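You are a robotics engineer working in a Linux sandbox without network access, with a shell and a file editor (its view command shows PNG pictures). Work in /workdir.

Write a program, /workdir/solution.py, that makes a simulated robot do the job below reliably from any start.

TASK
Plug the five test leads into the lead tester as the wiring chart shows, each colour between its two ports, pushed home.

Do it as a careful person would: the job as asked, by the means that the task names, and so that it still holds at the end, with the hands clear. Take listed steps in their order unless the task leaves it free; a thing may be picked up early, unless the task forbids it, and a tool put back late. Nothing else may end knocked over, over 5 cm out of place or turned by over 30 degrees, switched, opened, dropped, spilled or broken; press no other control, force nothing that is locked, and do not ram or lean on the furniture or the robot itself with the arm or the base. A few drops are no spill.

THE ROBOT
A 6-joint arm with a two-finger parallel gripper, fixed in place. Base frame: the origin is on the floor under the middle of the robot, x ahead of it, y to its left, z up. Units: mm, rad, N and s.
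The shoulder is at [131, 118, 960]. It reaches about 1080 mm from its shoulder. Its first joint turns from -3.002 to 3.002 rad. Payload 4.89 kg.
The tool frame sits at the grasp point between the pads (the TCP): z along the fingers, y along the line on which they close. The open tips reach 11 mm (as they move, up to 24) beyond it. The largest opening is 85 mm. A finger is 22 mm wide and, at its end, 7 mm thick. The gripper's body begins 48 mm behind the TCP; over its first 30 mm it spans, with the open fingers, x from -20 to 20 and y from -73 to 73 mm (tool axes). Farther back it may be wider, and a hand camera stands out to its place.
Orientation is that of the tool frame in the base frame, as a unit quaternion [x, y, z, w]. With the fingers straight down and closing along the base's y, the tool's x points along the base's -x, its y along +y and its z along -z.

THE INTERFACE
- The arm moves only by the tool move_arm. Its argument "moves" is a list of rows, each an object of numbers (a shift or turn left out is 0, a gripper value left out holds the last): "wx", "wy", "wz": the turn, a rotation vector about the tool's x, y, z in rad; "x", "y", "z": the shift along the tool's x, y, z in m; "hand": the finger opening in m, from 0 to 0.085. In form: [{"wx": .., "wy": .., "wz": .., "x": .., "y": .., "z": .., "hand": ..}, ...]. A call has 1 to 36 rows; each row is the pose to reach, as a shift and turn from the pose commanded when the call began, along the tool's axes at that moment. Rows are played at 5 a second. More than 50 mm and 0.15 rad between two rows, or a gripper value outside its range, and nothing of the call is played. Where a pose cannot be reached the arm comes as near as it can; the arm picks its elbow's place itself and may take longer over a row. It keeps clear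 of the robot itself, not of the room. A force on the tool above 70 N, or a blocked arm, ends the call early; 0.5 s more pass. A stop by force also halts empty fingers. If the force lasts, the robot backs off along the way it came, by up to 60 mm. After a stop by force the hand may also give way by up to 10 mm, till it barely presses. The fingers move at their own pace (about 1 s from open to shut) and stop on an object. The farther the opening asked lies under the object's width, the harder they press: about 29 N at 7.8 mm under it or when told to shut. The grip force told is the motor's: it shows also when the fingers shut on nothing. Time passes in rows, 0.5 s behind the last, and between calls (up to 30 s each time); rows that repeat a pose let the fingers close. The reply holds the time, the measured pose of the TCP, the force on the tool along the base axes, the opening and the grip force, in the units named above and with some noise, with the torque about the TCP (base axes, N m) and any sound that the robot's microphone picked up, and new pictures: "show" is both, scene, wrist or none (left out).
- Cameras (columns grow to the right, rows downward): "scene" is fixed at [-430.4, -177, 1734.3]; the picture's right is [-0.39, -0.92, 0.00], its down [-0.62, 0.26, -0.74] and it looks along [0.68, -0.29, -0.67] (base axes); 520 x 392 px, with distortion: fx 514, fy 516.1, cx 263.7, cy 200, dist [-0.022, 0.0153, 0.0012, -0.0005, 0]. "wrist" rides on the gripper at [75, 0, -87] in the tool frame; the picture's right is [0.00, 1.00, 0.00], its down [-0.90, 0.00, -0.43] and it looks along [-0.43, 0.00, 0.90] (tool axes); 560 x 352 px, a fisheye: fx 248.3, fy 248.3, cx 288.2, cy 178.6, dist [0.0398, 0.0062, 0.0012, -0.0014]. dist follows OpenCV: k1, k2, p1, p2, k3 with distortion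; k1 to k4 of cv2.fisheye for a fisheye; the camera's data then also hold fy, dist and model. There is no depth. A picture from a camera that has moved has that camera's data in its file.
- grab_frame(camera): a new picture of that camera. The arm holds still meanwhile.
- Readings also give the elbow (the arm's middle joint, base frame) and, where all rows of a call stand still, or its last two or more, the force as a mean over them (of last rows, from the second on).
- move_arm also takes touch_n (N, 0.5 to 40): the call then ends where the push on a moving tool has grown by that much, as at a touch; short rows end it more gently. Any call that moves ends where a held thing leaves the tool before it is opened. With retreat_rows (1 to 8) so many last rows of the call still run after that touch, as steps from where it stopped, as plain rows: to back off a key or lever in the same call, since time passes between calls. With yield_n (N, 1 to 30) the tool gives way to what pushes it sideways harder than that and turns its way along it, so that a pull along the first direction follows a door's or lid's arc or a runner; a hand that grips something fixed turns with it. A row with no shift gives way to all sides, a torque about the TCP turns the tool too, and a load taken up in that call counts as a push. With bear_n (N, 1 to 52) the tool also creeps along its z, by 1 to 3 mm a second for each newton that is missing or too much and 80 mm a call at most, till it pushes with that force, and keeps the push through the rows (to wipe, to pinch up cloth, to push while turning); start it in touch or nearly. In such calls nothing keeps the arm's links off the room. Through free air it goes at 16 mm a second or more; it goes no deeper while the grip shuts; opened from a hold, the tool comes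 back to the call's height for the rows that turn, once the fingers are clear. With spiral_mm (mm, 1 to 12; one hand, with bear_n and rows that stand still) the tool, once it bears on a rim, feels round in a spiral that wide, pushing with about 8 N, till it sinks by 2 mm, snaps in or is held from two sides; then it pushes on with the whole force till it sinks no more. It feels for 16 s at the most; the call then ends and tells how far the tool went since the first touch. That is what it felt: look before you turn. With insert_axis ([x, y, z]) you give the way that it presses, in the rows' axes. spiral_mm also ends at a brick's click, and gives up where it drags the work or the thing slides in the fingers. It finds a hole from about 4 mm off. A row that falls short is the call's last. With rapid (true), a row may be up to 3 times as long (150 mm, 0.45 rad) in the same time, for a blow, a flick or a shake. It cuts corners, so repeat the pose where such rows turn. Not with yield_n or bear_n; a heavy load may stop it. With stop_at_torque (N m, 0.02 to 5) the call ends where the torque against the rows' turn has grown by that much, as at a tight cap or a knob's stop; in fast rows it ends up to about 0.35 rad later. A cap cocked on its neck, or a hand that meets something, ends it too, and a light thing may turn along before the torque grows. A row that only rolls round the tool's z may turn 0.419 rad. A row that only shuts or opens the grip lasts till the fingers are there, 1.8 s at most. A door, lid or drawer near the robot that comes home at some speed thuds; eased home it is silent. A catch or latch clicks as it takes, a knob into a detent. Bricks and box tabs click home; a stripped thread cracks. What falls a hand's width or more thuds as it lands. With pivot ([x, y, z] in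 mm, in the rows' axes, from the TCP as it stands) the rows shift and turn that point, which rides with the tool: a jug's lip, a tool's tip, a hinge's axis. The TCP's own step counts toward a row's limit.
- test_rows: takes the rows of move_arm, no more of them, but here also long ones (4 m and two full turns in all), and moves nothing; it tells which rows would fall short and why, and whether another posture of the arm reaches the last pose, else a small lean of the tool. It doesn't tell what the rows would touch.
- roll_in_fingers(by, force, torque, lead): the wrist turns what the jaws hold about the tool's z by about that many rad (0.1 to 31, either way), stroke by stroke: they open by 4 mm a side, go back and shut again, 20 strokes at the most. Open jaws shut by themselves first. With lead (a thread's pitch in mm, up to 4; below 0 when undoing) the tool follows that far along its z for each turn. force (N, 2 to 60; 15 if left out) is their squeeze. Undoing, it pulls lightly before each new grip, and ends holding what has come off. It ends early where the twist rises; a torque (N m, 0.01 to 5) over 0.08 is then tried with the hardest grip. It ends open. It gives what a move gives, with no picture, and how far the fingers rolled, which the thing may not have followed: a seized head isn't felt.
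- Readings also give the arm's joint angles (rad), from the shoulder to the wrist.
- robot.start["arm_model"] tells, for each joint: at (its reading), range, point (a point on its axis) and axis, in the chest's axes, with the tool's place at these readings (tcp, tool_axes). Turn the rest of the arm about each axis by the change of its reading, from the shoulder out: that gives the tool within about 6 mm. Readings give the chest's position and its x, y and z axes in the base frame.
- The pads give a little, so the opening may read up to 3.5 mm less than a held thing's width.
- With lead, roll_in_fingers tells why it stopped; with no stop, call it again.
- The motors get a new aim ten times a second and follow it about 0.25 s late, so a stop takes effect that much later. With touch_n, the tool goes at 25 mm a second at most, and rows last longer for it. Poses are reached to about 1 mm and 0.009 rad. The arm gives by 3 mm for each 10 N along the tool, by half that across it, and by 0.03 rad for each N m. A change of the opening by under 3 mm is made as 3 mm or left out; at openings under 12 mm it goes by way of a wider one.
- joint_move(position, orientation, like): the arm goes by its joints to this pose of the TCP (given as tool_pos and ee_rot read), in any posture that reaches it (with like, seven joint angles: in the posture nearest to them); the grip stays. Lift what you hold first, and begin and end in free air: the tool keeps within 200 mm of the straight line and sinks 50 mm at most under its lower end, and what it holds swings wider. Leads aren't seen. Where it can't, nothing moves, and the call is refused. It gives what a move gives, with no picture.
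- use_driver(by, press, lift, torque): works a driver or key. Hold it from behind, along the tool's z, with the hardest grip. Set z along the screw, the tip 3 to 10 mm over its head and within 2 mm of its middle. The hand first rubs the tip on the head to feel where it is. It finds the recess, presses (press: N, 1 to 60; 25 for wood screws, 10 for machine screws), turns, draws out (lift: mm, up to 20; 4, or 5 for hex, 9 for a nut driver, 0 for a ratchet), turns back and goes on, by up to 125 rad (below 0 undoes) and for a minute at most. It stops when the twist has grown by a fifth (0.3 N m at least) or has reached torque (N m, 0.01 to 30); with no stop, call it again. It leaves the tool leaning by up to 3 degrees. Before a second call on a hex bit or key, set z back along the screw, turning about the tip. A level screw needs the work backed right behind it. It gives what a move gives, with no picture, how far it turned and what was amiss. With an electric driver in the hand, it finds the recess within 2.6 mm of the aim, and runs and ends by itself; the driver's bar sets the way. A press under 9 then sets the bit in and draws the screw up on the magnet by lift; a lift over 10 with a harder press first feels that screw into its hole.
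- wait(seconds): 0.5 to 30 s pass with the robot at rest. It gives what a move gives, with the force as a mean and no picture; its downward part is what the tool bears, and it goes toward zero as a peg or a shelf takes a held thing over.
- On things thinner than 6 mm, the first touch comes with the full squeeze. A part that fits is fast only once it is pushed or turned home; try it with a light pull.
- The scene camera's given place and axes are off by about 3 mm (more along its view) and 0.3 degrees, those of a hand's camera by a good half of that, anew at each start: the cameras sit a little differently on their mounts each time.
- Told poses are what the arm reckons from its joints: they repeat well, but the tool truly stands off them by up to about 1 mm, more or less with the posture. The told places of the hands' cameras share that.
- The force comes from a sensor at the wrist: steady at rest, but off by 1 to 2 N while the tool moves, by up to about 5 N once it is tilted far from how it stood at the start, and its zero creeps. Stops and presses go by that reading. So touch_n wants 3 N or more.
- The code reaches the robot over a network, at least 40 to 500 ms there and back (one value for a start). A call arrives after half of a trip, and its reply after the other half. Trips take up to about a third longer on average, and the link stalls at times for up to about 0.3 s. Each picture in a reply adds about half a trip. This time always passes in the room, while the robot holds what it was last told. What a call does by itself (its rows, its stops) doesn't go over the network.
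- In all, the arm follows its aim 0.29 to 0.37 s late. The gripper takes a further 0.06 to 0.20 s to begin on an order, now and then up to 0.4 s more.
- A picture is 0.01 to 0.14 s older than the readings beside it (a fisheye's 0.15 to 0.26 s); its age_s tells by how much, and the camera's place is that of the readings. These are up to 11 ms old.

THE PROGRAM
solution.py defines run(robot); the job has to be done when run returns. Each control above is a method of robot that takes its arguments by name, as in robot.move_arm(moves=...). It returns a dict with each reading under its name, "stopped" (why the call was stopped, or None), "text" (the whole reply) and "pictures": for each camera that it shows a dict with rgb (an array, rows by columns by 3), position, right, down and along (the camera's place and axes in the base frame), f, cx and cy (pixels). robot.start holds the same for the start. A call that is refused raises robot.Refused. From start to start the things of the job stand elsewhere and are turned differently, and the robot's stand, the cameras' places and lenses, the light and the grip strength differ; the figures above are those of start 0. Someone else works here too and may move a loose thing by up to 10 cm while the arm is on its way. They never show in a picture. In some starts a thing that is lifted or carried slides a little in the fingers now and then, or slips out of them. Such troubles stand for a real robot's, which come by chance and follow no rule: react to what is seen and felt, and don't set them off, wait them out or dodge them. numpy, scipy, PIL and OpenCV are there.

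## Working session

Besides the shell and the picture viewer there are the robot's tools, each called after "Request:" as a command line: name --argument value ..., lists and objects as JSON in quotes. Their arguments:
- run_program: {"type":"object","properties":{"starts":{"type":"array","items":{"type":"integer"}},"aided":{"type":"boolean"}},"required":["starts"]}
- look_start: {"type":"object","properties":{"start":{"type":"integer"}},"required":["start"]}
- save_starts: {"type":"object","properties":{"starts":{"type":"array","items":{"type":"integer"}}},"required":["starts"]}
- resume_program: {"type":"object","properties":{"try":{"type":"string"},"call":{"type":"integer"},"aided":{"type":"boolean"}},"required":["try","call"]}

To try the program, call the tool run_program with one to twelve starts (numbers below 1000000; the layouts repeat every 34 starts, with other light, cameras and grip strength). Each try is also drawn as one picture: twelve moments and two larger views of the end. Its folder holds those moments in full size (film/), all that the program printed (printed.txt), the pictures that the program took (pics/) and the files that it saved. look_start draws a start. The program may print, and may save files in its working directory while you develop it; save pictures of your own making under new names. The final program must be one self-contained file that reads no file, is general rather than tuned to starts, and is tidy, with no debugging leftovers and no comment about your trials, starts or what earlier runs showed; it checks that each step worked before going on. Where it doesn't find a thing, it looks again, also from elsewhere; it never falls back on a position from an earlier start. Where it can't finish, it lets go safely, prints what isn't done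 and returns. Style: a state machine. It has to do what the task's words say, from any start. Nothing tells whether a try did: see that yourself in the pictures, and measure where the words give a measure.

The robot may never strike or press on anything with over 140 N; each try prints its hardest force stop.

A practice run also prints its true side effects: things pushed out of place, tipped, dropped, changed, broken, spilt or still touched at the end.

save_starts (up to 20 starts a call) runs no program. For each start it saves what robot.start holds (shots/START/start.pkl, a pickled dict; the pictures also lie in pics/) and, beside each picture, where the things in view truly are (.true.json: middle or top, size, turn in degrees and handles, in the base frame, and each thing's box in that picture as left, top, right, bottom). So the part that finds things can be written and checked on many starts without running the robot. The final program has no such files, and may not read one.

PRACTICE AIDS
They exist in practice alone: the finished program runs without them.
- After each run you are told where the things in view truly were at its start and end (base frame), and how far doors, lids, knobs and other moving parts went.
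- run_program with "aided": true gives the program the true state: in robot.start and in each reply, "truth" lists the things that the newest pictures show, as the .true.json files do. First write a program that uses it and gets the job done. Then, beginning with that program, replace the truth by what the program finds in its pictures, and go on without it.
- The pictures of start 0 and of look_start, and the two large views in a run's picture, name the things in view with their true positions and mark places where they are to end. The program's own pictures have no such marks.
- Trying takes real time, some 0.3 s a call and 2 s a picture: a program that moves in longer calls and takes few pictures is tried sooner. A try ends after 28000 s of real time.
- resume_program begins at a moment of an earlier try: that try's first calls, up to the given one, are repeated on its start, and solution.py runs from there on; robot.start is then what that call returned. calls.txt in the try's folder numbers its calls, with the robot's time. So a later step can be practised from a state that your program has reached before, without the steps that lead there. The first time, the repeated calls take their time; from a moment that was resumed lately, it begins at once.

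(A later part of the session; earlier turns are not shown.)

Request:
run_program --starts '[15,16,18,19,20,22,23,24,25,27,28,47]' --aided true

```text
start 15: the program ran to its end; ended at 594 s after 178 calls; force stops 0; side effects: none; picture: runs/017_start15/film.png
truly, at the start (base frame, mm): yellow test lead middle [663.0, -439.0, 743.0]; yellow lead plug middle [644.0, -560.0, 746.0], turned 160.0 degrees; yellow lead plug middle [601.0, -544.0, 746.0], turned 160.0 degrees; blue test lead middle [764.0, -394.0, 743.0]; blue lead plug middle [786.0, -514.0, 746.0], turned 179.0 degrees; blue lead plug middle [740.0, -513.0, 746.0], turned 179.0 degrees; red test lead middle [393.0, -382.0, 743.0]; red lead plug middle [420.0, -490.0, 746.0], turned -179.0 degrees; red lead plug middle [390.0, -510.0, 746.0], turned -178.0 degrees; green test lead middle [488.0, -439.0, 743.0]; green lead plug middle [543.0, -552.0, 746.0], turned -164.0 degrees; green lead plug middle [497.0, -556.0, 746.0], turned -164.0 degrees; black test lead middle [289.0, -343.0, 743.0]; black lead plug middle [348.0, -449.0, 746.0], turned -162.0 degrees; black lead plug middle [304.0, -464.0, 746.0], turned -162.0 degrees
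truly, at the end (base frame, mm): yellow test lead middle [595.0, -482.0, 761.0]; yellow lead plug middle [733.0, -573.0, 780.0], turned -180.0 degrees; yellow lead plug middle [449.0, -573.0, 780.0], turned 180.0 degrees; blue test lead middle [526.0, -498.0, 773.0]; blue lead plug middle [361.0, -573.0, 780.0], turned 180.0 degrees; blue lead plug middle [689.0, -573.0, 780.0], turned -180.0 degrees; red test lead middle [556.0, -480.0, 760.0]; red lead plug middle [493.0, -573.0, 780.0], turned 180.0 degrees; red lead plug middle [645.0, -572.0, 780.0], turned -180.0 degrees; green test lead middle [464.0, -480.0, 759.0]; green lead plug middle [601.0, -573.0, 780.0], turned -180.0 degrees; green lead plug middle [317.0, -573.0, 780.0], turned 180.0 degrees; black test lead middle [480.0, -471.0, 761.0]; black lead plug middle [405.0, -573.0, 780.0], turned 180.0 degrees; black lead plug middle [557.0, -573.0, 780.0], turned -180.0 degrees; wiring chart middle [438.0, -805.0, 873.0], turned -178.0 degrees
All five leads are plugged in.
survey 11 take 10 align 10 push 10 park 0 press 0 pics 80 cpu 38

start 16: the program ran to its end; ended at 550 s after 181 calls; force stops 0; side effects: none; picture: runs/017_start16/film.png
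truly, at the start (base frame, mm): yellow test lead middle [639.0, -403.0, 743.0]; yellow lead plug middle [644.0, -525.0, 746.0], turned 172.0 degrees; yellow lead plug middle [599.0, -518.0, 746.0], turned 172.0 degrees; blue test lead middle [784.0, -339.0, 743.0]; blue lead plug middle [750.0, -456.0, 746.0], turned 153.0 degrees; blue lead plug middle [709.0, -435.0, 746.0], turned 153.0 degrees; red test lead middle [425.0, -393.0, 744.0]; red lead plug middle [452.0, -511.0, 746.0], turned -173.0 degrees; red lead plug middle [421.0, -511.0, 746.0], turned -175.0 degrees; green test lead middle [484.0, -384.0, 743.0]; green lead plug middle [549.0, -488.0, 746.0], turned -158.0 degrees; green lead plug middle [506.0, -503.0, 746.0], turned -162.0 degrees; black test lead middle [255.0, -450.0, 743.0]; black lead plug middle [317.0, -555.0, 746.0], turned -160.0 degrees; black lead plug middle [273.0, -570.0, 746.0], turned -160.0 degrees; red lock tub middle [160.0, -402.0, 751.0], turned 180.0 degrees
truly, at the end (base frame, mm): yellow test lead middle [591.0, -479.0, 761.0]; yellow lead plug middle [733.0, -572.0, 780.0], turned -180.0 degrees; yellow lead plug middle [449.0, -572.0, 780.0], turned 180.0 degrees; blue test lead middle [527.0, -502.0, 770.0]; blue lead plug middle [361.0, -573.0, 780.0], turned 180.0 degrees; blue lead plug middle [689.0, -572.0, 780.0], turned -180.0 degrees; red test lead middle [554.0, -482.0, 758.0]; red lead plug middle [493.0, -573.0, 780.0], turned 180.0 degrees; red lead plug middle [645.0, -573.0, 780.0], turned -180.0 degrees; green test lead middle [463.0, -479.0, 760.0]; green lead plug middle [601.0, -573.0, 780.0], turned -180.0 degrees; green lead plug middle [317.0, -573.0, 780.0], turned 180.0 degrees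; black test lead middle [473.0, -470.0, 765.0]; black lead plug middle [405.0, -572.0, 780.0], turned 180.0 degrees; black lead plug middle [557.0, -573.0, 780.0], turned -180.0 degrees; wiring chart middle [501.0, -784.0, 873.0], turned 178.0 degrees
All five leads are plugged in.
survey 11 take 10 align 10 push 10 park 0 press 0 pics 80 cpu 63

start 18: the program ran to its end; ended at 903 s after 308 calls; force stops 0; side effects: none; picture: runs/017_start18/film.png
truly, at the start (base frame, mm): yellow test lead middle [573.0, -475.0, 743.0]; yellow lead plug middle [577.0, -597.0, 746.0], turned 171.0 degrees; yellow lead plug middle [531.0, -590.0, 746.0], turned 171.0 degrees; blue test lead middle [702.0, -470.0, 743.0]; blue lead plug middle [706.0, -591.0, 746.0], turned 171.0 degrees; blue lead plug middle [660.0, -584.0, 746.0], turned 171.0 degrees; red test lead middle [418.0, -381.0, 743.0]; red lead plug middle [427.0, -503.0, 746.0], turned 173.0 degrees; red lead plug middle [381.0, -497.0, 746.0], turned 173.0 degrees; green test lead middle [467.0, -478.0, 743.0]; green lead plug middle [450.0, -598.0, 746.0], turned 162.0 degrees; green lead plug middle [406.0, -584.0, 746.0], turned 162.0 degrees; black test lead middle [195.0, -479.0, 743.0]; black lead plug middle [256.0, -585.0, 746.0], turned -161.0 degrees; black lead plug middle [212.0, -600.0, 746.0], turned -161.0 degrees; red lock tub middle [110.0, -452.0, 751.0], turned 180.0 degrees
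truly, at the end (base frame, mm): yellow test lead middle [545.0, -529.0, 762.0]; yellow lead plug middle [683.0, -622.0, 780.0], turned -180.0 degrees; yellow lead plug middle [399.0, -622.0, 780.0], turned 179.0 degrees; blue test lead middle [475.0, -549.0, 768.0]; blue lead plug middle [311.0, -622.0, 780.0], turned 180.0 degrees; blue lead plug middle [639.0, -622.0, 780.0], turned -179.0 degrees; red test lead middle [505.0, -533.0, 761.0]; red lead plug middle [443.0, -623.0, 780.0], turned -180.0 degrees; red lead plug middle [595.0, -622.0, 780.0], turned -179.0 degrees; green test lead middle [411.0, -530.0, 762.0]; green lead plug middle [551.0, -622.0, 781.0], turned -180.0 degrees; green lead plug middle [267.0, -622.0, 780.0], turned 180.0 degrees; black test lead middle [440.0, -521.0, 763.0]; black lead plug middle [355.0, -622.0, 780.0], turned 180.0 degrees; black lead plug middle [507.0, -622.0, 780.0], turned -179.0 degrees; wiring chart middle [505.0, -839.0, 873.0], turned 178.0 degrees
fingers shut on something else; red plug was laid down to be taken afresh; red plug was laid down to be taken afresh; red plug was laid down to be taken afresh; All five leads are plugged in.
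survey 15 take 14 align 17 push 14 park 3 press 1 pics 115 cpu 54

start 19: the program ran to its end; ended at 690 s after 201 calls; force stops 0; side effects: none; picture: runs/017_start19/film.png
truly, at the start (base frame, mm): yellow test lead middle [471.0, -542.0, 743.0]; yellow lead plug middle [481.0, -663.0, 746.0], turned 173.0 degrees; yellow lead plug middle [435.0, -659.0, 746.0], turned 174.0 degrees; blue test lead middle [582.0, -470.0, 743.0]; blue lead plug middle [584.0, -592.0, 746.0], turned 170.0 degrees; blue lead plug middle [539.0, -584.0, 746.0], turned 170.0 degrees; red test lead middle [239.0, -523.0, 743.0]; red lead plug middle [280.0, -637.0, 746.0], turned -171.0 degrees; red lead plug middle [235.0, -645.0, 746.0], turned -171.0 degrees; green test lead middle [356.0, -463.0, 743.0]; green lead plug middle [403.0, -575.0, 746.0], turned -168.0 degrees; green lead plug middle [358.0, -585.0, 746.0], turned -168.0 degrees; black test lead middle [120.0, -469.0, 743.0]; black lead plug middle [183.0, -573.0, 746.0], turned -160.0 degrees; black lead plug middle [140.0, -589.0, 746.0], turned -160.0 degrees; red lock tub middle [10.0, -502.0, 751.0], turned 180.0 degrees
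truly, at the end (base frame, mm): yellow test lead middle [442.0, -580.0, 761.0]; yellow lead plug middle [583.0, -673.0, 780.0], turned -180.0 degrees; yellow lead plug middle [299.0, -673.0, 780.0], turned 180.0 degrees; blue test lead middle [376.0, -599.0, 767.0]; blue lead plug middle [211.0, -673.0, 780.0], turned 180.0 degrees; blue lead plug middle [539.0, -673.0, 780.0], turned -180.0 degrees; red test lead middle [400.0, -578.0, 760.0]; red lead plug middle [343.0, -673.0, 780.0], turned 180.0 degrees; red lead plug middle [495.0, -673.0, 780.0], turned -180.0 degrees; green test lead middle [314.0, -580.0, 762.0]; green lead plug middle [451.0, -673.0, 780.0], turned -180.0 degrees; green lead plug middle [167.0, -673.0, 780.0], turned 180.0 degrees; black test lead middle [330.0, -570.0, 767.0]; black lead plug middle [255.0, -673.0, 780.0], turned 180.0 degrees; black lead plug middle [407.0, -672.0, 780.0], turned 180.0 degrees; wiring chart middle [288.0, -886.0, 873.0], turned -178.0 degrees
black plug was laid down to be taken afresh; All five leads are plugged in.
survey 12 take 11 align 13 push 11 park 1 press 0 pics 89 cpu 40

start 20: the program ran to its end; ended at 551 s after 180 calls; force stops 0; side effects: none; picture: runs/017_start20/film.png
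truly, at the start (base frame, mm): yellow test lead middle [578.0, -485.0, 743.0]; yellow lead plug middle [584.0, -606.0, 746.0], turned 176.0 degrees; yellow lead plug middle [539.0, -602.0, 746.0], turned 172.0 degrees; blue test lead middle [653.0, -441.0, 743.0]; blue lead plug middle [700.0, -558.0, 746.0], turned -165.0 degrees; blue lead plug middle [658.0, -557.0, 746.0], turned -165.0 degrees; red test lead middle [415.0, -539.0, 743.0]; red lead plug middle [412.0, -661.0, 746.0], turned 168.0 degrees; red lead plug middle [367.0, -651.0, 746.0], turned 168.0 degrees; green test lead middle [490.0, -467.0, 743.0]; green lead plug middle [500.0, -588.0, 746.0], turned 174.0 degrees; green lead plug middle [455.0, -583.0, 746.0], turned 174.0 degrees; black test lead middle [291.0, -510.0, 743.0]; black lead plug middle [292.0, -632.0, 746.0], turned 170.0 degrees; black lead plug middle [247.0, -623.0, 746.0], turned 170.0 degrees
truly, at the end (base frame, mm): yellow test lead middle [541.0, -579.0, 761.0]; yellow lead plug middle [683.0, -673.0, 780.0], turned -180.0 degrees; yellow lead plug middle [399.0, -673.0, 780.0], turned 180.0 degrees; blue test lead middle [476.0, -598.0, 769.0]; blue lead plug middle [311.0, -673.0, 780.0], turned 180.0 degrees; blue lead plug middle [639.0, -673.0, 780.0], turned -180.0 degrees; red test lead middle [506.0, -581.0, 759.0]; red lead plug middle [443.0, -672.0, 780.0], turned 179.0 degrees; red lead plug middle [595.0, -672.0, 780.0], turned -180.0 degrees; green test lead middle [413.0, -579.0, 761.0]; green lead plug middle [551.0, -673.0, 780.0], turned -180.0 degrees; green lead plug middle [267.0, -673.0, 780.0], turned 180.0 degrees; black test lead middle [427.0, -571.0, 761.0]; black lead plug middle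 [355.0, -672.0, 780.0], turned 180.0 degrees; black lead plug middle [507.0, -673.0, 780.0], turned -180.0 degrees; wiring chart middle [504.0, -906.0, 873.0], turned 176.0 degrees
All five leads are plugged in.
survey 11 take 10 align 10 push 10 park 0 press 0 pics 80 cpu 36

start 22: the program ran to its end; ended at 648 s after 208 calls; force stops 0; side effects: none; picture: runs/017_start22/film.png
truly, at the start (base frame, mm): yellow test lead middle [502.0, -510.0, 744.0]; yellow lead plug middle [532.0, -636.0, 746.0], turned -172.0 degrees; yellow lead plug middle [510.0, -617.0, 746.0], turned -157.0 degrees; blue test lead middle [715.0, -602.0, 741.0]; blue lead plug middle [658.0, -710.0, 746.0], turned 141.0 degrees; blue lead plug middle [622.0, -681.0, 746.0], turned 141.0 degrees; red test lead middle [244.0, -540.0, 744.0]; red lead plug middle [330.0, -636.0, 746.0], turned -146.0 degrees; red lead plug middle [290.0, -641.0, 746.0], turned -138.0 degrees; green test lead middle [437.0, -583.0, 743.0]; green lead plug middle [425.0, -705.0, 746.0], turned 173.0 degrees; green lead plug middle [382.0, -690.0, 746.0], turned 162.0 degrees; black test lead middle [240.0, -545.0, 744.0]; black lead plug middle [227.0, -666.0, 746.0], turned 161.0 degrees; black lead plug middle [183.0, -653.0, 746.0], turned 163.0 degrees
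truly, at the end (base frame, mm): yellow test lead middle [488.0, -628.0, 765.0]; yellow lead plug middle [633.0, -723.0, 780.0], turned -180.0 degrees; yellow lead plug middle [349.0, -723.0, 780.0], turned 180.0 degrees; blue test lead middle [427.0, -646.0, 772.0]; blue lead plug middle [261.0, -723.0, 780.0], turned 180.0 degrees; blue lead plug middle [589.0, -723.0, 780.0], turned -180.0 degrees; red test lead middle [438.0, -623.0, 761.0]; red lead plug middle [393.0, -723.0, 780.0], turned 0.0 degrees; red lead plug middle [545.0, -723.0, 780.0], turned 0.0 degrees; green test lead middle [368.0, -630.0, 761.0]; green lead plug middle [501.0, -723.0, 780.0], turned 180.0 degrees; green lead plug middle [217.0, -723.0, 780.0], turned 180.0 degrees; black test lead middle [387.0, -611.0, 759.0]; black lead plug middle [457.0, -723.0, 780.0], turned 180.0 degrees; black lead plug middle [305.0, -723.0, 780.0], turned 180.0 degrees; wiring chart middle [395.0, -960.0, 873.0], turned 179.0 degrees
yellow plug was laid down to be taken afresh; red plug was laid down to be taken afresh; All five leads are plugged in.
survey 13 take 12 align 10 push 10 park 2 press 0 pics 92 cpu 45

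start 23: the program ran to its end; ended at 517 s after 181 calls; force stops 0; side effects: none; picture: runs/017_start23/film.png
truly, at the start (base frame, mm): yellow test lead middle [461.0, -551.0, 744.0]; yellow lead plug middle [479.0, -667.0, 746.0], turned 177.0 degrees; yellow lead plug middle [435.0, -675.0, 746.0], turned 177.0 degrees; blue test lead middle [514.0, -488.0, 743.0]; blue lead plug middle [571.0, -604.0, 746.0], turned -163.0 degrees; blue lead plug middle [534.0, -596.0, 746.0], turned -154.0 degrees; red test lead middle [291.0, -489.0, 743.0]; red lead plug middle [315.0, -608.0, 746.0], turned -180.0 degrees; red lead plug middle [269.0, -609.0, 746.0], turned -180.0 degrees; green test lead middle [357.0, -566.0, 743.0]; green lead plug middle [394.0, -682.0, 746.0], turned -173.0 degrees; green lead plug middle [348.0, -687.0, 746.0], turned -173.0 degrees; black test lead middle [146.0, -590.0, 743.0]; black lead plug middle [212.0, -693.0, 746.0], turned -158.0 degrees; black lead plug middle [169.0, -710.0, 746.0], turned -158.0 degrees; wire spool middle [-20.0, -707.0, 751.0], turned 0.0 degrees
truly, at the end (base frame, mm): yellow test lead middle [423.0, -642.0, 776.0]; yellow lead plug middle [583.0, -722.0, 780.0], turned -180.0 degrees; yellow lead plug middle [299.0, -723.0, 780.0], turned -180.0 degrees; blue test lead middle [381.0, -646.0, 785.0]; blue lead plug middle [211.0, -723.0, 780.0], turned 180.0 degrees; blue lead plug middle [539.0, -722.0, 780.0], turned -180.0 degrees; red test lead middle [392.0, -630.0, 767.0]; red lead plug middle [343.0, -722.0, 780.0], turned -179.0 degrees; red lead plug middle [495.0, -722.0, 780.0], turned -180.0 degrees; green test lead middle [329.0, -648.0, 766.0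]; green lead plug middle [451.0, -723.0, 780.0], turned 180.0 degrees; green lead plug middle [167.0, -723.0, 780.0], turned 180.0 degrees; black test lead middle [330.0, -622.0, 760.0]; black lead plug middle [255.0, -723.0, 780.0], turned 180.0 degrees; black lead plug middle [407.0, -723.0, 780.0], turned -180.0 degrees; wiring chart middle [334.0, -950.0, 873.0], turned -176.0 degrees
All five leads are plugged in.
survey 11 take 10 align 10 push 10 park 0 press 0 pics 80 cpu 38

start 24: the program ran to its end; ended at 563 s after 176 calls; force stops 0; side effects: none; picture: runs/017_start24/film.png
truly, at the start (base frame, mm): yellow test lead middle [551.0, -498.0, 743.0]; yellow lead plug middle [536.0, -619.0, 746.0], turned 162.0 degrees; yellow lead plug middle [492.0, -605.0, 746.0], turned 162.0 degrees; blue test lead middle [701.0, -577.0, 742.0]; blue lead plug middle [685.0, -697.0, 746.0], turned 162.0 degrees; blue lead plug middle [641.0, -683.0, 746.0], turned 162.0 degrees; red test lead middle [315.0, -560.0, 743.0]; red lead plug middle [361.0, -673.0, 746.0], turned -169.0 degrees; red lead plug middle [315.0, -682.0, 746.0], turned -169.0 degrees; green test lead middle [426.0, -549.0, 743.0]; green lead plug middle [441.0, -670.0, 746.0], turned 176.0 degrees; green lead plug middle [395.0, -667.0, 746.0], turned 176.0 degrees; black test lead middle [195.0, -508.0, 743.0]; black lead plug middle [223.0, -627.0, 746.0], turned -178.0 degrees; black lead plug middle [177.0, -629.0, 746.0], turned -178.0 degrees; red lock tub middle [60.0, -552.0, 751.0], turned 180.0 degrees
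truly, at the end (base frame, mm): yellow test lead middle [491.0, -630.0, 761.0]; yellow lead plug middle [633.0, -723.0, 780.0], turned -180.0 degrees; yellow lead plug middle [349.0, -723.0, 780.0], turned 180.0 degrees; blue test lead middle [426.0, -647.0, 768.0]; blue lead plug middle [261.0, -723.0, 780.0], turned 180.0 degrees; blue lead plug middle [589.0, -723.0, 780.0], turned -180.0 degrees; red test lead middle [451.0, -628.0, 759.0]; red lead plug middle [393.0, -723.0, 780.0], turned 180.0 degrees; red lead plug middle [545.0, -722.0, 780.0], turned -180.0 degrees; green test lead middle [366.0, -630.0, 761.0]; green lead plug middle [501.0, -723.0, 780.0], turned 180.0 degrees; green lead plug middle [217.0, -722.0, 780.0], turned 180.0 degrees; black test lead middle [378.0, -620.0, 763.0]; black lead plug middle [305.0, -723.0, 780.0], turned 180.0 degrees; black lead plug middle [457.0, -723.0, 780.0], turned -180.0 degrees; wiring chart middle [452.0, -949.0, 873.0], turned -179.0 degrees
All five leads are plugged in.
survey 11 take 10 align 10 push 10 park 0 press 0 pics 80 cpu 35

start 25: the program ran to its end; ended at 584 s after 198 calls; force stops 0; side effects: none; picture: runs/017_start25/film.png
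truly, at the start (base frame, mm): yellow test lead middle [606.0, -544.0, 743.0]; yellow lead plug middle [577.0, -662.0, 746.0], turned 156.0 degrees; yellow lead plug middle [535.0, -644.0, 746.0], turned 156.0 degrees; blue test lead middle [732.0, -510.0, 743.0]; blue lead plug middle [706.0, -629.0, 746.0], turned 156.0 degrees; blue lead plug middle [664.0, -611.0, 746.0], turned 156.0 degrees; red test lead middle [419.0, -560.0, 744.0]; red lead plug middle [386.0, -679.0, 746.0], turned 154.0 degrees; red lead plug middle [345.0, -656.0, 746.0], turned 155.0 degrees; green test lead middle [437.0, -536.0, 744.0]; green lead plug middle [490.0, -644.0, 746.0], turned -167.0 degrees; green lead plug middle [457.0, -654.0, 746.0], turned -156.0 degrees; black test lead middle [317.0, -472.0, 743.0]; black lead plug middle [333.0, -593.0, 746.0], turned 177.0 degrees; black lead plug middle [287.0, -590.0, 746.0], turned 177.0 degrees; red lock tub middle [110.0, -552.0, 751.0], turned 180.0 degrees
truly, at the end (base frame, mm): yellow test lead middle [541.0, -629.0, 763.0]; yellow lead plug middle [683.0, -722.0, 780.0], turned -180.0 degrees; yellow lead plug middle [399.0, -723.0, 780.0], turned 180.0 degrees; blue test lead middle [476.0, -646.0, 770.0]; blue lead plug middle [311.0, -723.0, 780.0], turned 180.0 degrees; blue lead plug middle [639.0, -723.0, 780.0], turned -180.0 degrees; red test lead middle [500.0, -628.0, 761.0]; red lead plug middle [443.0, -723.0, 780.0], turned 180.0 degrees; red lead plug middle [595.0, -723.0, 780.0], turned -180.0 degrees; green test lead middle [414.0, -629.0, 762.0]; green lead plug middle [551.0, -722.0, 780.0], turned -180.0 degrees; green lead plug middle [267.0, -723.0, 780.0], turned 180.0 degrees; black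 test lead middle [436.0, -610.0, 759.0]; black lead plug middle [507.0, -723.0, 780.0], turned 180.0 degrees; black lead plug middle [355.0, -722.0, 780.0], turned -180.0 degrees; wiring chart middle [416.0, -967.0, 873.0], turned 178.0 degrees
green plug was laid down to be taken afresh; All five leads are plugged in.
survey 12 take 11 align 12 push 10 park 1 press 0 pics 88 cpu 40

start 27: the program ran to its end; ended at 516 s after 178 calls; force stops 1, the hardest at 76 N; side effects: none; picture: runs/017_start27/film.png
truly, at the start (base frame, mm): yellow test lead middle [607.0, -494.0, 743.0]; yellow lead plug middle [587.0, -615.0, 746.0], turned 160.0 degrees; yellow lead plug middle [544.0, -599.0, 746.0], turned 160.0 degrees; blue test lead middle [731.0, -441.0, 743.0]; blue lead plug middle [681.0, -552.0, 746.0], turned 145.0 degrees; blue lead plug middle [644.0, -525.0, 746.0], turned 145.0 degrees; red test lead middle [346.0, -541.0, 743.0]; red lead plug middle [406.0, -647.0, 746.0], turned -162.0 degrees; red lead plug middle [362.0, -662.0, 746.0], turned -162.0 degrees; green test lead middle [487.0, -512.0, 743.0]; green lead plug middle [500.0, -633.0, 746.0], turned 175.0 degrees; green lead plug middle [454.0, -629.0, 746.0], turned 175.0 degrees; black test lead middle [195.0, -543.0, 743.0]; black lead plug middle [245.0, -654.0, 746.0], turned -166.0 degrees; black lead plug middle [201.0, -665.0, 746.0], turned -166.0 degrees; red lock tub middle [110.0, -502.0, 751.0], turned 180.0 degrees
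truly, at the end (base frame, mm): yellow test lead middle [542.0, -580.0, 762.0]; yellow lead plug middle [683.0, -673.0, 780.0], turned -180.0 degrees; yellow lead plug middle [399.0, -673.0, 780.0], turned 180.0 degrees; blue test lead middle [476.0, -598.0, 770.0]; blue lead plug middle [311.0, -673.0, 780.0], turned 180.0 degrees; blue lead plug middle [639.0, -673.0, 780.0], turned -180.0 degrees; red test lead middle [499.0, -578.0, 761.0]; red lead plug middle [443.0, -673.0, 780.0], turned 180.0 degrees; red lead plug middle [595.0, -673.0, 780.0], turned -180.0 degrees; green test lead middle [420.0, -585.0, 765.0]; green lead plug middle [551.0, -672.0, 780.0], turned -180.0 degrees; green lead plug middle [267.0, -673.0, 780.0], turned 180.0 degrees; black test lead middle [429.0, -560.0, 758.0]; black lead plug middle [507.0, -673.0, 780.0], turned -180.0 degrees; black lead plug middle [355.0, -673.0, 780.0], turned 180.0 degrees; wiring chart middle [405.0, -902.0, 873.0], turned 179.0 degrees
All five leads are plugged in.
survey 11 take 10 align 10 push 10 park 0 press 0 pics 80 cpu 37

start 28: the program ran to its end; ended at 615 s after 197 calls; force stops 0; side effects: none; picture: runs/017_start28/film.png
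truly, at the start (base frame, mm): yellow test lead middle [437.0, -543.0, 743.0]; yellow lead plug middle [507.0, -643.0, 746.0], turned -156.0 degrees; yellow lead plug middle [465.0, -662.0, 746.0], turned -156.0 degrees; blue test lead middle [576.0, -456.0, 743.0]; blue lead plug middle [605.0, -574.0, 746.0], turned -177.0 degrees; blue lead plug middle [559.0, -577.0, 746.0], turned -177.0 degrees; red test lead middle [239.0, -494.0, 743.0]; red lead plug middle [291.0, -604.0, 746.0], turned -166.0 degrees; red lead plug middle [247.0, -616.0, 746.0], turned -165.0 degrees; green test lead middle [309.0, -542.0, 743.0]; green lead plug middle [362.0, -652.0, 746.0], turned -165.0 degrees; green lead plug middle [317.0, -663.0, 746.0], turned -165.0 degrees; black test lead middle [92.0, -484.0, 743.0]; black lead plug middle [171.0, -577.0, 746.0], turned -150.0 degrees; black lead plug middle [131.0, -600.0, 746.0], turned -150.0 degrees
truly, at the end (base frame, mm): yellow test lead middle [449.0, -585.0, 760.0]; yellow lead plug middle [583.0, -673.0, 780.0], turned -180.0 degrees; yellow lead plug middle [299.0, -672.0, 780.0], turned 180.0 degrees; blue test lead middle [377.0, -597.0, 768.0]; blue lead plug middle [211.0, -673.0, 780.0], turned 180.0 degrees; blue lead plug middle [539.0, -673.0, 780.0], turned -180.0 degrees; red test lead middle [386.0, -575.0, 758.0]; red lead plug middle [495.0, -673.0, 780.0], turned -180.0 degrees; red lead plug middle [343.0, -672.0, 780.0], turned -180.0 degrees; green test lead middle [317.0, -581.0, 760.0]; green lead plug middle [451.0, -673.0, 780.0], turned -180.0 degrees; green lead plug middle [167.0, -673.0, 780.0], turned 180.0 degrees; black test lead middle [329.0, -571.0, 761.0]; black lead plug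 middle [255.0, -673.0, 780.0], turned 180.0 degrees; black lead plug middle [407.0, -673.0, 780.0], turned -180.0 degrees; wiring chart middle [324.0, -918.0, 873.0], turned -178.0 degrees
yellow plug was laid down to be taken afresh; All five leads are plugged in.
survey 12 take 11 align 12 push 10 park 1 press 0 pics 88 cpu 43

start 47: the program ran to its end; ended at 498 s after 178 calls; force stops 0; side effects: none; picture: runs/017_start47/film.png
truly, at the start (base frame, mm): yellow test lead middle [666.0, -512.0, 743.0]; yellow lead plug middle [663.0, -635.0, 746.0], turned 166.0 degrees; yellow lead plug middle [618.0, -622.0, 746.0], turned 174.0 degrees; blue test lead middle [696.0, -487.0, 744.0]; blue lead plug middle [750.0, -597.0, 746.0], turned -165.0 degrees; blue lead plug middle [707.0, -608.0, 746.0], turned -161.0 degrees; red test lead middle [410.0, -504.0, 743.0]; red lead plug middle [453.0, -618.0, 746.0], turned -170.0 degrees; red lead plug middle [407.0, -626.0, 746.0], turned -170.0 degrees; green test lead middle [532.0, -497.0, 743.0]; green lead plug middle [561.0, -615.0, 746.0], turned -177.0 degrees; green lead plug middle [515.0, -617.0, 746.0], turned -177.0 degrees; black test lead middle [330.0, -460.0, 743.0]; black lead plug middle [328.0, -582.0, 746.0], turned 168.0 degrees; black lead plug middle [283.0, -572.0, 746.0], turned 168.0 degrees
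truly, at the end (base frame, mm): yellow test lead middle [588.0, -580.0, 761.0]; yellow lead plug middle [733.0, -673.0, 780.0], turned -180.0 degrees; yellow lead plug middle [449.0, -673.0, 780.0], turned 180.0 degrees; blue test lead middle [526.0, -600.0, 770.0]; blue lead plug middle [361.0, -673.0, 780.0], turned 180.0 degrees; blue lead plug middle [689.0, -673.0, 780.0], turned -180.0 degrees; red test lead middle [543.0, -578.0, 762.0]; red lead plug middle [493.0, -673.0, 780.0], turned 180.0 degrees; red lead plug middle [645.0, -673.0, 780.0], turned -180.0 degrees; green test lead middle [461.0, -580.0, 762.0]; green lead plug middle [601.0, -673.0, 780.0], turned -180.0 degrees; green lead plug middle [317.0, -673.0, 780.0], turned 180.0 degrees; black test lead middle [483.0, -559.0, 760.0]; black lead plug middle [557.0, -673.0, 780.0], turned -180.0 degrees; black lead plug middle [405.0, -673.0, 780.0], turned -180.0 degrees; wiring chart middle [581.0, -930.0, 873.0], turned -180.0 degrees
All five leads are plugged in.
survey 11 take 10 align 10 push 10 park 0 press 0 pics 80 cpu 36
```

```bash
cd /workdir; ls; ls runs | tail -30; wc -l src/*.py; grep -n "passed its" -r runs/017_start27/ | head
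```

```text
pics
runs
shots
solution.py
src
start0
tmp
011_start8
012_start3
013_start3
014_start3
015_start10
015_start11
015_start12
015_start13
015_start14
015_start2
015_start37
015_start4
015_start5
015_start6
015_start7
015_start9
016_start2
016_start5
017_start15
017_start16
017_start18
017_start19
017_start20
017_start22
017_start23
017_start24
017_start25
017_start27
017_start28
017_start47
   218 src/a_head.py
    64 src/b_edges.py
   110 src/c_tester.py
   212 src/d_plugs.py
    69 src/dev.py
    52 src/e_cords.py
   340 src/f_plan.py
   104 src/g_arm.py
   435 src/h_job.py
  1535 src/sol.py
  3139 total
runs/017_start27/log.txt:10:   #6 t19.4 [-44.3   1.7  68.9] F [1.6 1.  5.2] w 0.0 19.5  stopped in row 2: the force on the tool passed its
```

```bash
cd /workdir/src; cat h_job.py
```

```text
# ---------------------------------------------------------------- the job

class Job:
    """A state machine: each state is a method that returns the next one, or None at the end."""

    ROUNDS = 45
    PUSHES = 4
    PRESSES = 2

    def __init__(self, robot):
        self.robot = robot
        self.arm = Arm(robot)
        self.wiring = None
        self.filled = {}
        self.loose, self.views = [], []
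        self.plug = self.port = self.grasp = self.held = None
        self.face = Pose()
        self.grip_offset = 0.0
        self.unsure = self.wary = False
        self.rounds = self.pushes = 0
        self.failed_grasps = {colour: [] for colour in COLOURS}
        self.setbacks, self.rolls, self.presses = Counter(), Counter(), Counter()

    def run(self):
        state = self.find_tester
        while state:
            state = state()

    # ---- finding things

    def find_tester(self):
        picture = self.robot.start["pictures"]["scene"]
        tried = []
        for _ in range(4):
            guesses = tester_guesses(View(picture), (300, 0), 1150, (720, 770, 820, 870, 920),
                                     np.radians(np.arange(0, 360, 3)))
            guess = next(pose for _, pose in guesses
                         if all(np.linalg.norm(pose.step_to(old) / [80, 80, 200, 1, 1, 0.3]) > 1 for old in tried))
            tried.append(guess)
            if self.confirm_tester(guess):
                return self.feel_height
            self.arm.frame = Pose()
            self.arm.move(Pose(self.robot.start["tool_pos"], Rotation.from_quat(self.robot.start["ee_rot"]).as_matrix()))
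            picture = self.robot.grab_frame(camera="scene")["pictures"]["scene"]
        print("Not done: the tester was not found.")
        return None

    def confirm_tester(self, guess):
        """Looks at the guessed place from afar, then from near; makes the tester's frame the arm's."""
        arm = self.arm
        arm.frame = guess
        far = Pose((230, 0, 240), hand_axes(lean=0.7))
        if arm.slack(far) < 10:
            return False
        view = arm.look(far.shifted([0, 0, max(arm.pose.p[2] - 260, 0)]), far, hand=85)
        score, rough = tester_guesses(view, (0, 0), 360, LID + np.arange(-70, 71, 10), np.radians(np.arange(-10, 11, 2)))[0]
        fit = fit_tester([view], rough, 10, (5, 5, 4, 3, 2, 1.5, 1.5))
        if score < 0.45 or fit.quality < 0.45:
            return False
        arm.frame = arm.frame @ fit.pose
        fit = fit_tester([arm.look(Pose((60, 0, 110), hand_axes(lean=0.25)))], Pose(), 5, (5, 4, 3, 2, 1.5, 1.5))
        if fit.quality < 0.45:
            return False
        arm.frame = arm.frame @ Pose(fit.pose.p, turn(z=fit.pose.heading))
        return True

    def feel_height(self):
        """Touches the bare part of the tester's lid, to learn how far off the camera's height is."""
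        arm = self.arm
        touch = Pose((-45, 0, LID + FINGER_TIP), hand_axes())
        arm.move(touch.shifted([0, 0, 45]), hand=0, hold=1)
        arm.move(touch.shifted([0, 0, 12]), pace=10, hold=2)
        if not arm.move(touch.shifted([0, 0, -10]), touch_n=3, pace=0.7) and arm.reply["stopped"]:
            arm.camera_error = np.array([0, 0, arm.pose.p[2] - touch.p[2]])
            arm.frame = arm.frame.shifted(arm.camera_error)
        arm.move(touch.shifted([0, 0, 60]))
        return self.read_wiring

    def read_wiring(self):
        for x, y, z, lean in ((-40, 0, 270, 0.55), (-20, 50, 260, 0.7), (-20, -50, 260, 0.7),
                              (60, 0, 280, 0.75), (-70, 0, 280, 0.4), (150, 0, 240, 0.85)):
            pose = self.arm.in_reach(Pose((x, y, z), hand_axes(lean=lean)), np.array([-215, 0, 93]))
            self.wiring = read_chart(self.arm.look(Pose((max(x, 40), y, z), pose.R), pose))
            if self.wiring:
                print("Wiring:", ", ".join(f"{colour} {PORT_NAMES[a]}-{PORT_NAMES[b]}"
                                           for colour, (a, b) in self.wiring.items()))
                return self.survey
        print("Not done: the wiring chart could not be read.")
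        return None

    def look_from(self, places):
        """Views from these (x, y, z, lean), beginning at the end that is nearer."""
        if abs(self.arm.pose.p[1] - places[0][1]) > abs(self.arm.pose.p[1] - places[-1][1]):
            places = places[::-1]
        views = []
        for x, y, z, lean in places:
            target = np.array([x - lean * (z - TABLE), y, TABLE])
            pose = self.arm.in_reach(Pose((x, y, z), hand_axes(lean=lean)), target)
            views.append(self.arm.look(pose, hand=85, **({"touch_n": 5} if self.wary else {})))
        return views

    @property
    def seated(self):
        return list(self.filled.values())

    def open_ports(self, colour):
        return [port for port in self.wiring[colour] if port not in self.filled]

    def read_ports(self, views):
        """Notes which ports hold their plug; where that is news, it takes a closer look first."""
        views = [trued(view) for view in views]
        for colour, ports in self.wiring.items():
            for port in ports:
                plug = fit_seated(views, colour, port)
                if plug.seen != (port in self.filled) or (plug.seen and sticks_out(plug) > 2):
                    y = PORT_Y[port]
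                    close = self.look_from([(25, y - 50, 90, 0.1), (-25, y, 95, 0), (25, y + 50, 90, 0.1)])
                    plug = fit_seated([trued(view) for view in close], colour, port)
                if plug.seen and (sticks_out(plug) < 1.5 or self.presses[port] < self.PRESSES):
                    self.filled[port] = plug
                elif self.filled.pop(port, None):
                    print(f"Port {PORT_NAMES[port]} has lost its plug.")

    def needs_pressing(self, tolerance):
        """Picks a filled port whose plug sticks out, if there is one."""
        self.port = next((port for port, plug in self.filled.items()
                          if sticks_out(plug) > tolerance and self.presses[port] < self.PRESSES), None)
        return self.port is not None

    def survey(self):
        """Checks the ports and finds the loose plugs with their cords."""
        self.rounds += 1
        if self.rounds > self.ROUNDS:
            return self.finish
        shift = 25 * (self.rounds % 3 - 1)
        self.views = self.look_from([(85, shift - 135, 150, -0.05), (175, shift, 160, 0.1), (85, shift + 150, 150, -0.05)])
        self.read_ports(self.views)
        if len(self.filled) == len(PORT_Y):
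            return self.check_all
        if self.needs_pressing(2):
            return self.press
        wanted = {colour: len(self.open_ports(colour)) for colour in COLOURS}
        self.loose = find_plugs(self.views, wanted, self.seated)
        for places in ([(250, -140, 150, -0.1), (300, 0, 160, 0), (250, 140, 150, -0.1)],
                       [(70, -300, 130, 0), (170, -260, 130, 0.1)], [(70, 290, 130, 0), (170, 250, 130, 0.1)]):
            if not self.loose:
                self.arm.move(hand=0, hold=1)
                views = self.look_from(places)
                self.loose = find_plugs(views, wanted, self.seated)
                self.views += views
        self.trace_cords(self.views)
        if not self.loose:
            self.loose = list(filter(None, (far_end(self.views, mate) for mate in self.seated if wanted[mate.colour])))
            self.rounds += 3
        return self.choose if self.loose else self.survey

    def trace_cords(self, views):
        plugs = [plug for plug in self.loose + self.seated if plug.seen]
        ends = Counter(plug.colour for plug in plugs)
        for plug in plugs:
            plug.cord = trace_cord(views, plug, CORD_LENGTH / ends[plug.colour] + 10)

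    def planner(self, plug):
        return GraspPlanner(self.arm, plug, self.loose, self.seated, self.failed_grasps[plug.colour])

    def choose(self):
        def effort(plug, port):
            grasp = self.planner(plug).direct(port, limit=6, most=200)
            return grasp.cost if grasp else 6

        def reluctance(plug):
            return 1.5 * max(self.setbacks[plug.colour] - 1, 0) + 8 * max(0.6 - plug.quality, 0)

        self.wary = not all(plug.seen for plug in self.loose)
        self.plug, self.port = next_move(self.loose, self.seated, self.wiring, effort, reluctance)
        return self.inspect

    def inspect(self):
        """Looks closely at the chosen plug and plans how to take it."""
        colour, (x, y, z) = self.plug.colour, self.plug.pose.p
        low = max(z + 85, 55)
        views = self.look_from([(max(x + 15, 55), y - 55, low, 0.2), (x - 55, y, LID + 42, 0),
                                (max(x + 15, 55), y + 55, low, 0.2)])
        others = [other for other in self.loose if other is not self.plug]
        plug = fit_plug(views, colour, [self.plug.pose, Pose((x, y, TABLE + 6), turn(z=self.plug.pose.heading))]
                        + lying_starts(views[1], self.plug.pose)[4:])
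        if plug.quality < 0.55:
            plug = max([plug] + find_plugs(views, {colour: 1}, others + self.seated), key=lambda plug: plug.quality)
        moved = self.plug.quality > 0.55 and np.linalg.norm(plug.pose.p - self.plug.pose.p) > 5
        if plug.quality < 0.42 or moved:
            if self.plug.seen and self.setbacks[colour] < 2:
                return self.set_back(f"the {colour} plug is not where it was seen")
        if plug.quality < 0.42:
            plug = replace(self.plug, quality=0.0)
        views += self.views
        self.loose = [plug] + [self.looked_at_again(views, other) for other in others]
        self.plug = plug
        self.trace_cords(views)
        self.grasp = self.planner(plug).best(self.port)
        return self.take if self.grasp else self.set_back(f"no way to take the {colour} plug")

    def looked_at_again(self, views, plug):
        if np.linalg.norm(plug.pose.p - self.plug.pose.p) > 80:
            return plug
        again = fit_plug(views, plug.colour, [plug.pose])
        return again if again.quality > 0.45 else plug

    def set_back(self, why):
        print("Trying again:", why)
        self.setbacks[self.plug.colour] += 1
        return self.survey

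    # ---- moving a plug

    def take(self):
        arm, grasp = self.arm, self.grasp
        self.failed_grasps[self.plug.colour].append(grasp.tool)
        if not self.reach_down(grasp):
            return self.give_up("the fingers met something on their way down")
        arm.move(hand=0, hold=1)
        narrowest, widest = (1.5, 5.5) if grasp.on_cord else (8, 17)
        if not narrowest < arm.width < widest:
            return self.give_up("the fingers shut on something else")
        self.held = held_pose(arm.pose, grasp.plug)
        self.unsure = abs(self.plug.roll) > 0.2
        self.pushes = 0
        if not self.lift():
            return self.give_up("the plug was caught or slipped on its way up")
        return self.carry if self.holds_plug and can_go_home(self.held, 1) else self.park

    @property
    def holds_plug(self):
        return 14 < self.arm.width < 16

    def reach_down(self, grasp):
        """Brings the open fingers round what they are to take; they may come to rest a little high."""
        arm = self.arm
        first = grasp.hover if grasp.entry is None else grasp.hover.shifted(grasp.entry)
        above = first.shifted(-42 * first.R[:, 2])
        high = arm.in_reach(above.shifted([0, 0, max(LID + 37 - above.p[2], 0)]), first.p)
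        arm.move(high, above, hand=grasp.opening if grasp.entry is None else 0, hold=2)
        if grasp.entry is not None:
            if not arm.move(first, grasp.hover, touch_n=6, pace=4):
                return False
            arm.move(hand=grasp.opening, hold=1)
        if arm.move(grasp.tool, touch_n=6, pace=4):
            return True
        short = arm.pose.p[2] - grasp.tool.p[2]
        return short < 4.5 and arm.move(grasp.tool.shifted([0, 0, short + 0.7]))

    def give_up(self, why):
        """Lets go; till the next plug is chosen the arm moves warily, in case a cord hangs on the hand."""
        self.let_go(self.grasp.opening)
        self.wary = True
        return self.set_back(why)

    def lift(self):
        """Raises the plug: back along the way in, out from under the filled ports, and up."""
        tool, grasp = self.arm.pose, self.grasp
        away = np.zeros(3) if grasp.entry is None else np.r_[max(grasp.entry[0], 0), grasp.entry[1:]]
        x, y, z = (plug_points(self.plug.pose) + away).T
        under = np.abs(y[:, None] - PORT_Y[list(self.filled)]).min(1, initial=99) < 13
        if z.mean() > TABLE + 25:
            away[0] = max(15 - x.min(), 0)
        else:
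            away += [max(33 - x[under].min(initial=99), 0), 0, 10]
        return self.arm.move(tool.shifted(away), tool.shifted(away - 25 * tool.R[:, 2]),
                             touch_n=6 if away[2] else 14, pace=4)

    def tool_for(self, plug_pose):
        return plug_pose @ self.held.inverse()

    def carry(self):
        """Takes the plug over the other leads to a place before its port."""
        arm = self.arm
        here = arm.pose @ self.held
        y = PORT_Y[self.port]
        height = np.interp(abs(y - here.p[1]), (60, 250), (30, 60))
        way = [Pose((max(here.p[0], 65), here.p[1], height), turn(z=here.heading)), Pose((70, y, height))]
        if not arm.move(*(arm.in_reach(self.tool_for(pose), pose.p) for pose in way), touch_n=7, pace=20):
            return self.lost_or_caught
        return self.align

    def lost_or_caught(self):
        return self.park if self.arm.width > 8 else self.give_up(f"the {self.plug.colour} plug got away")

    def align(self):
        """Measures the held plug and the port in one picture, with the plug just beside the port.

        Where the plug may have shifted in the fingers, its nose first feels for the tester's face.
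        """
        arm, colour = self.arm, self.plug.colour
        side = 1 if self.port in (0, 5) or (self.port not in (4, 9) and self.port + 1 not in self.filled) else -1
        y = PORT_Y[self.port] + 11 * side
        spread = np.array([4, 2, 0.6, 0.02, 0.1, 0.02])
        if self.unsure:
            if arm.move(self.tool_for(Pose((NOSE_TIP + 22, y + 3 * side, 4))), touch_n=4, pace=5):
                if arm.move(self.tool_for(Pose((NOSE_TIP - 14, y + 3 * side, 4))), touch_n=4, pace=1.5):
                    return self.lost_or_caught
            gap = self.face.local((arm.pose @ self.held).apply([-NOSE_TIP, 0, 0]))[0]
            self.held = self.held.stepped(np.array([-gap, 0, 0, 0, 0, 0]))
            spread = np.array([0.3, 2, 8, 0.02, 0.3, 0.02])
        eye = self.held.local([75, 0, -87]) - [-NOSE_TIP, 0, 3.6]
        view = arm.look(self.tool_for(Pose((NOSE_TIP + 20, y, 20 * eye[2] / eye[0] - 1))), pace=20)
        if not self.holds_plug:
            return self.lost_or_caught
        face = fit_tester([view], Pose(), 2, (4, 3, 2, 1.5, 1.5))
        self.face = face.pose if face.support > 15 else Pose()
        expected = arm.pose @ self.held
        plug = fit_held(view, colour, expected, spread)
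        moved = expected.step_to(plug.pose)
        if not self.unsure and (plug.quality < 0.35 or abs(moved[0]) > 3 or abs(moved[4]) > 0.12):
            self.unsure = True
            return self.align
        self.held = arm.pose.inverse() @ plug.pose
        if plug.quality < 0.25 or foreign_cord_on(view, plug) or not can_go_home(self.held, 0):
            return self.park
        self.grip_offset = self.held.p[1]
        return self.push

    def depth(self):
        """How far the held plug's nose is in the port."""
        return -self.face.local((self.arm.pose @ self.held).apply([-NOSE_TIP, 0, 0]))[0]

    def at_port(self, depth, y=0.0, z=0.0, tip=0.0):
        """The tool's pose with the nose this deep in the port, shifted and tipped about the nose's end."""
        end = Pose((-depth, PORT_Y[self.port] + y, z), turn(y=tip))
        return self.tool_for(self.face @ end @ Pose((NOSE_TIP, 0, 0)))

    def push(self):
        arm = self.arm
        self.pushes += 1
        miss = (0, 0, 1.2, -1.2)[self.pushes - 1]
        arm.move(self.at_port(-12, z=miss), self.at_port(-4, z=miss), pace=10, hold=2)
        arm.move(self.at_port(19, z=miss), touch_n=20, pace=1.5)
        if "snap" in arm.heard or (self.holds_plug and self.depth() > 1 and self.work_in()):
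            return self.release
        arm.move(self.at_port(-15), pace=5, hold=1)
        self.unsure = True
        return self.align if self.holds_plug and self.pushes < self.PUSHES else self.lost_or_caught

    def work_in(self):
        """Rocks a plug that has stuck part way, under a steady push; True once it snaps home."""
        for tip, y, z in ((0, 0, 0), (0.07, 0, 0), (-0.07, 0, 0), (0, 0, 1.5), (0, 0, -1.5), (0, 1.5, 0), (0, -1.5, 0)):
            self.arm.move(self.at_port(min(self.depth(), 8) + 9, y, z, tip), pace=2, hold=1)
            if "snap" in self.arm.heard:
                self.arm.move(self.at_port(15), pace=2, hold=1)
                self.arm.move(self.at_port(self.depth()), pace=3, hold=1)
                return True
        return False

    def release(self):
        colour = self.plug.colour
        self.let_go(25)
        self.filled[self.port] = Plug(colour, home_pose(self.port), 1.0)
        self.failed_grasps[colour].clear()
        self.setbacks[colour] = self.presses[self.port] = 0
        print(f"The {colour} plug is in port {PORT_NAMES[self.port]}.")
        return self.survey

    def let_go(self, opening):
        """Opens the fingers and draws them back above the tester, shaking off a cord that catches on them."""
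        arm = self.arm
        arm.move(hand=opening, hold=1)
        start = arm.pose
        back = start.shifted(-50 * start.R[:, 2])
        high = arm.in_reach(back.shifted([0, 0, max(LID + 42 - back.p[2], 0)]), start.apply([0, 0, 20]))
        low = start.shifted(-15 * start.R[:, 2])
        for aside in (15, -15):
            if arm.move(back, high, touch_n=4.5, pace=10):
                return
            arm.move(low, low.shifted(aside * low.R[:, 1]), hand=45, touch_n=8, pace=5)
        arm.move(back, high, touch_n=25, pace=10)

    def park(self):
        """Lays the plug down where there is room."""
        arm, colour = self.arm, self.plug.colour
        spot = free_spot(self.plug, self.grasp.behind, self.loose, self.seated)
        tool = next((tool for tool in self.ways_to_lay(spot) if arm.slack(tool.shifted(-60 * tool.R[:, 2])) > 12
                     and abs(tool.heading) < MOST_HEADING), None)
        if tool:
            level = Pose(tool.p + [-20, 0, 48], hand_axes(tool.heading, 0.2))
            up = arm.pose.shifted([max(50 - arm.pose.p[0], 0), 0, max(level.p[2] - arm.pose.p[2], 0)])
            if arm.move(up, level, tool.shifted([0, 0, 22]), touch_n=7, pace=20):
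                arm.move(tool, touch_n=5, pace=4)
        return self.give_up(f"the {colour} plug was laid down to be taken afresh")

    def ways_to_lay(self, spot):
        """Tool poses that lay the plug on a spot, best first; one held by its narrow sides is tipped over."""
        rolls, swing = [0.0], 0.0
        if 10.5 < self.arm.width < 13.5 and abs(self.plug.roll) > 0.5:
            self.rolls[self.plug.colour] += 1
            count = self.rolls[self.plug.colour]
            tip = np.copysign(1.0, -self.plug.roll) * (-1 if count % 4 == 0 else 1)
            rolls, swing = [tip, -tip, 0.0], (0.7, 0, -0.7)[count % 3]
        outline = [(x, side * y, z) for x in (-PAD, PAD) for side in (-1, 1)
                   for y, z in ((22, FINGER_TIP), (47, -17), (72, -60))]
        lean = -np.arcsin(self.tool_for(Pose()).R[2, 0])
        tipped = self.held.inverse() @ Pose(R=turn(y=lean - np.clip(lean, -0.3, 0.4))) @ self.held
        for roll, yaw in itertools.product(rolls, (swing, 0, -0.6, 0.6, -1.2, 1.2, -1.8, 1.8)):
            tool = self.tool_for(spot @ Pose(R=turn(z=yaw) @ turn(x=roll) @ tipped.R))
            lowest = min(tool.apply(outline)[:, 2].min() - 3, plug_points(tool @ self.held)[:, 2].min() - 1)
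            yield tool.shifted([0, 0, TABLE - lowest])

    # ---- checking

    def press(self):
        """Takes hold of a plug that has crept out of its port, and pushes it home again."""
        arm, plug = self.arm, self.filled[self.port]
        self.presses[self.port] += 1
        axes = hand_axes(lean=0.25)
        point = (plug.pose.p[0] + 8, PORT_Y[self.port], 0)
        tool = Pose(point + axes @ [0, -self.grip_offset, 5 - FINGER_TIP], axes)
        if self.reach_down(Grasp(tool, tool, 25, 8)):
            arm.move(hand=0, hold=1)
            if self.holds_plug:
                arm.move(tool.shifted([-sticks_out(plug) - 10, 0, 0]), touch_n=18, pace=1.5)
        self.let_go(25)
        return self.check_all if len(self.filled) == len(PORT_Y) else self.survey

    def check_all(self):
        self.read_ports(self.look_from([(10, y, 95, 0.1) for y in (-170, -60, 60, 170)]))
        if len(self.filled) < len(PORT_Y):
            return self.survey
        return self.press if self.needs_pressing(0.7) else self.finish

    def finish(self):
        self.arm.move(Pose((130, 0, 200), hand_axes(lean=0.2)))
        missing = [f"{colour} to {PORT_NAMES[port]}" for colour in COLOURS for port in self.open_ports(colour)]
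        print("Not done: " + ", ".join(missing) if missing else "All five leads are plugged in.")
        return None


def run(robot):
    Job(robot).run()
```

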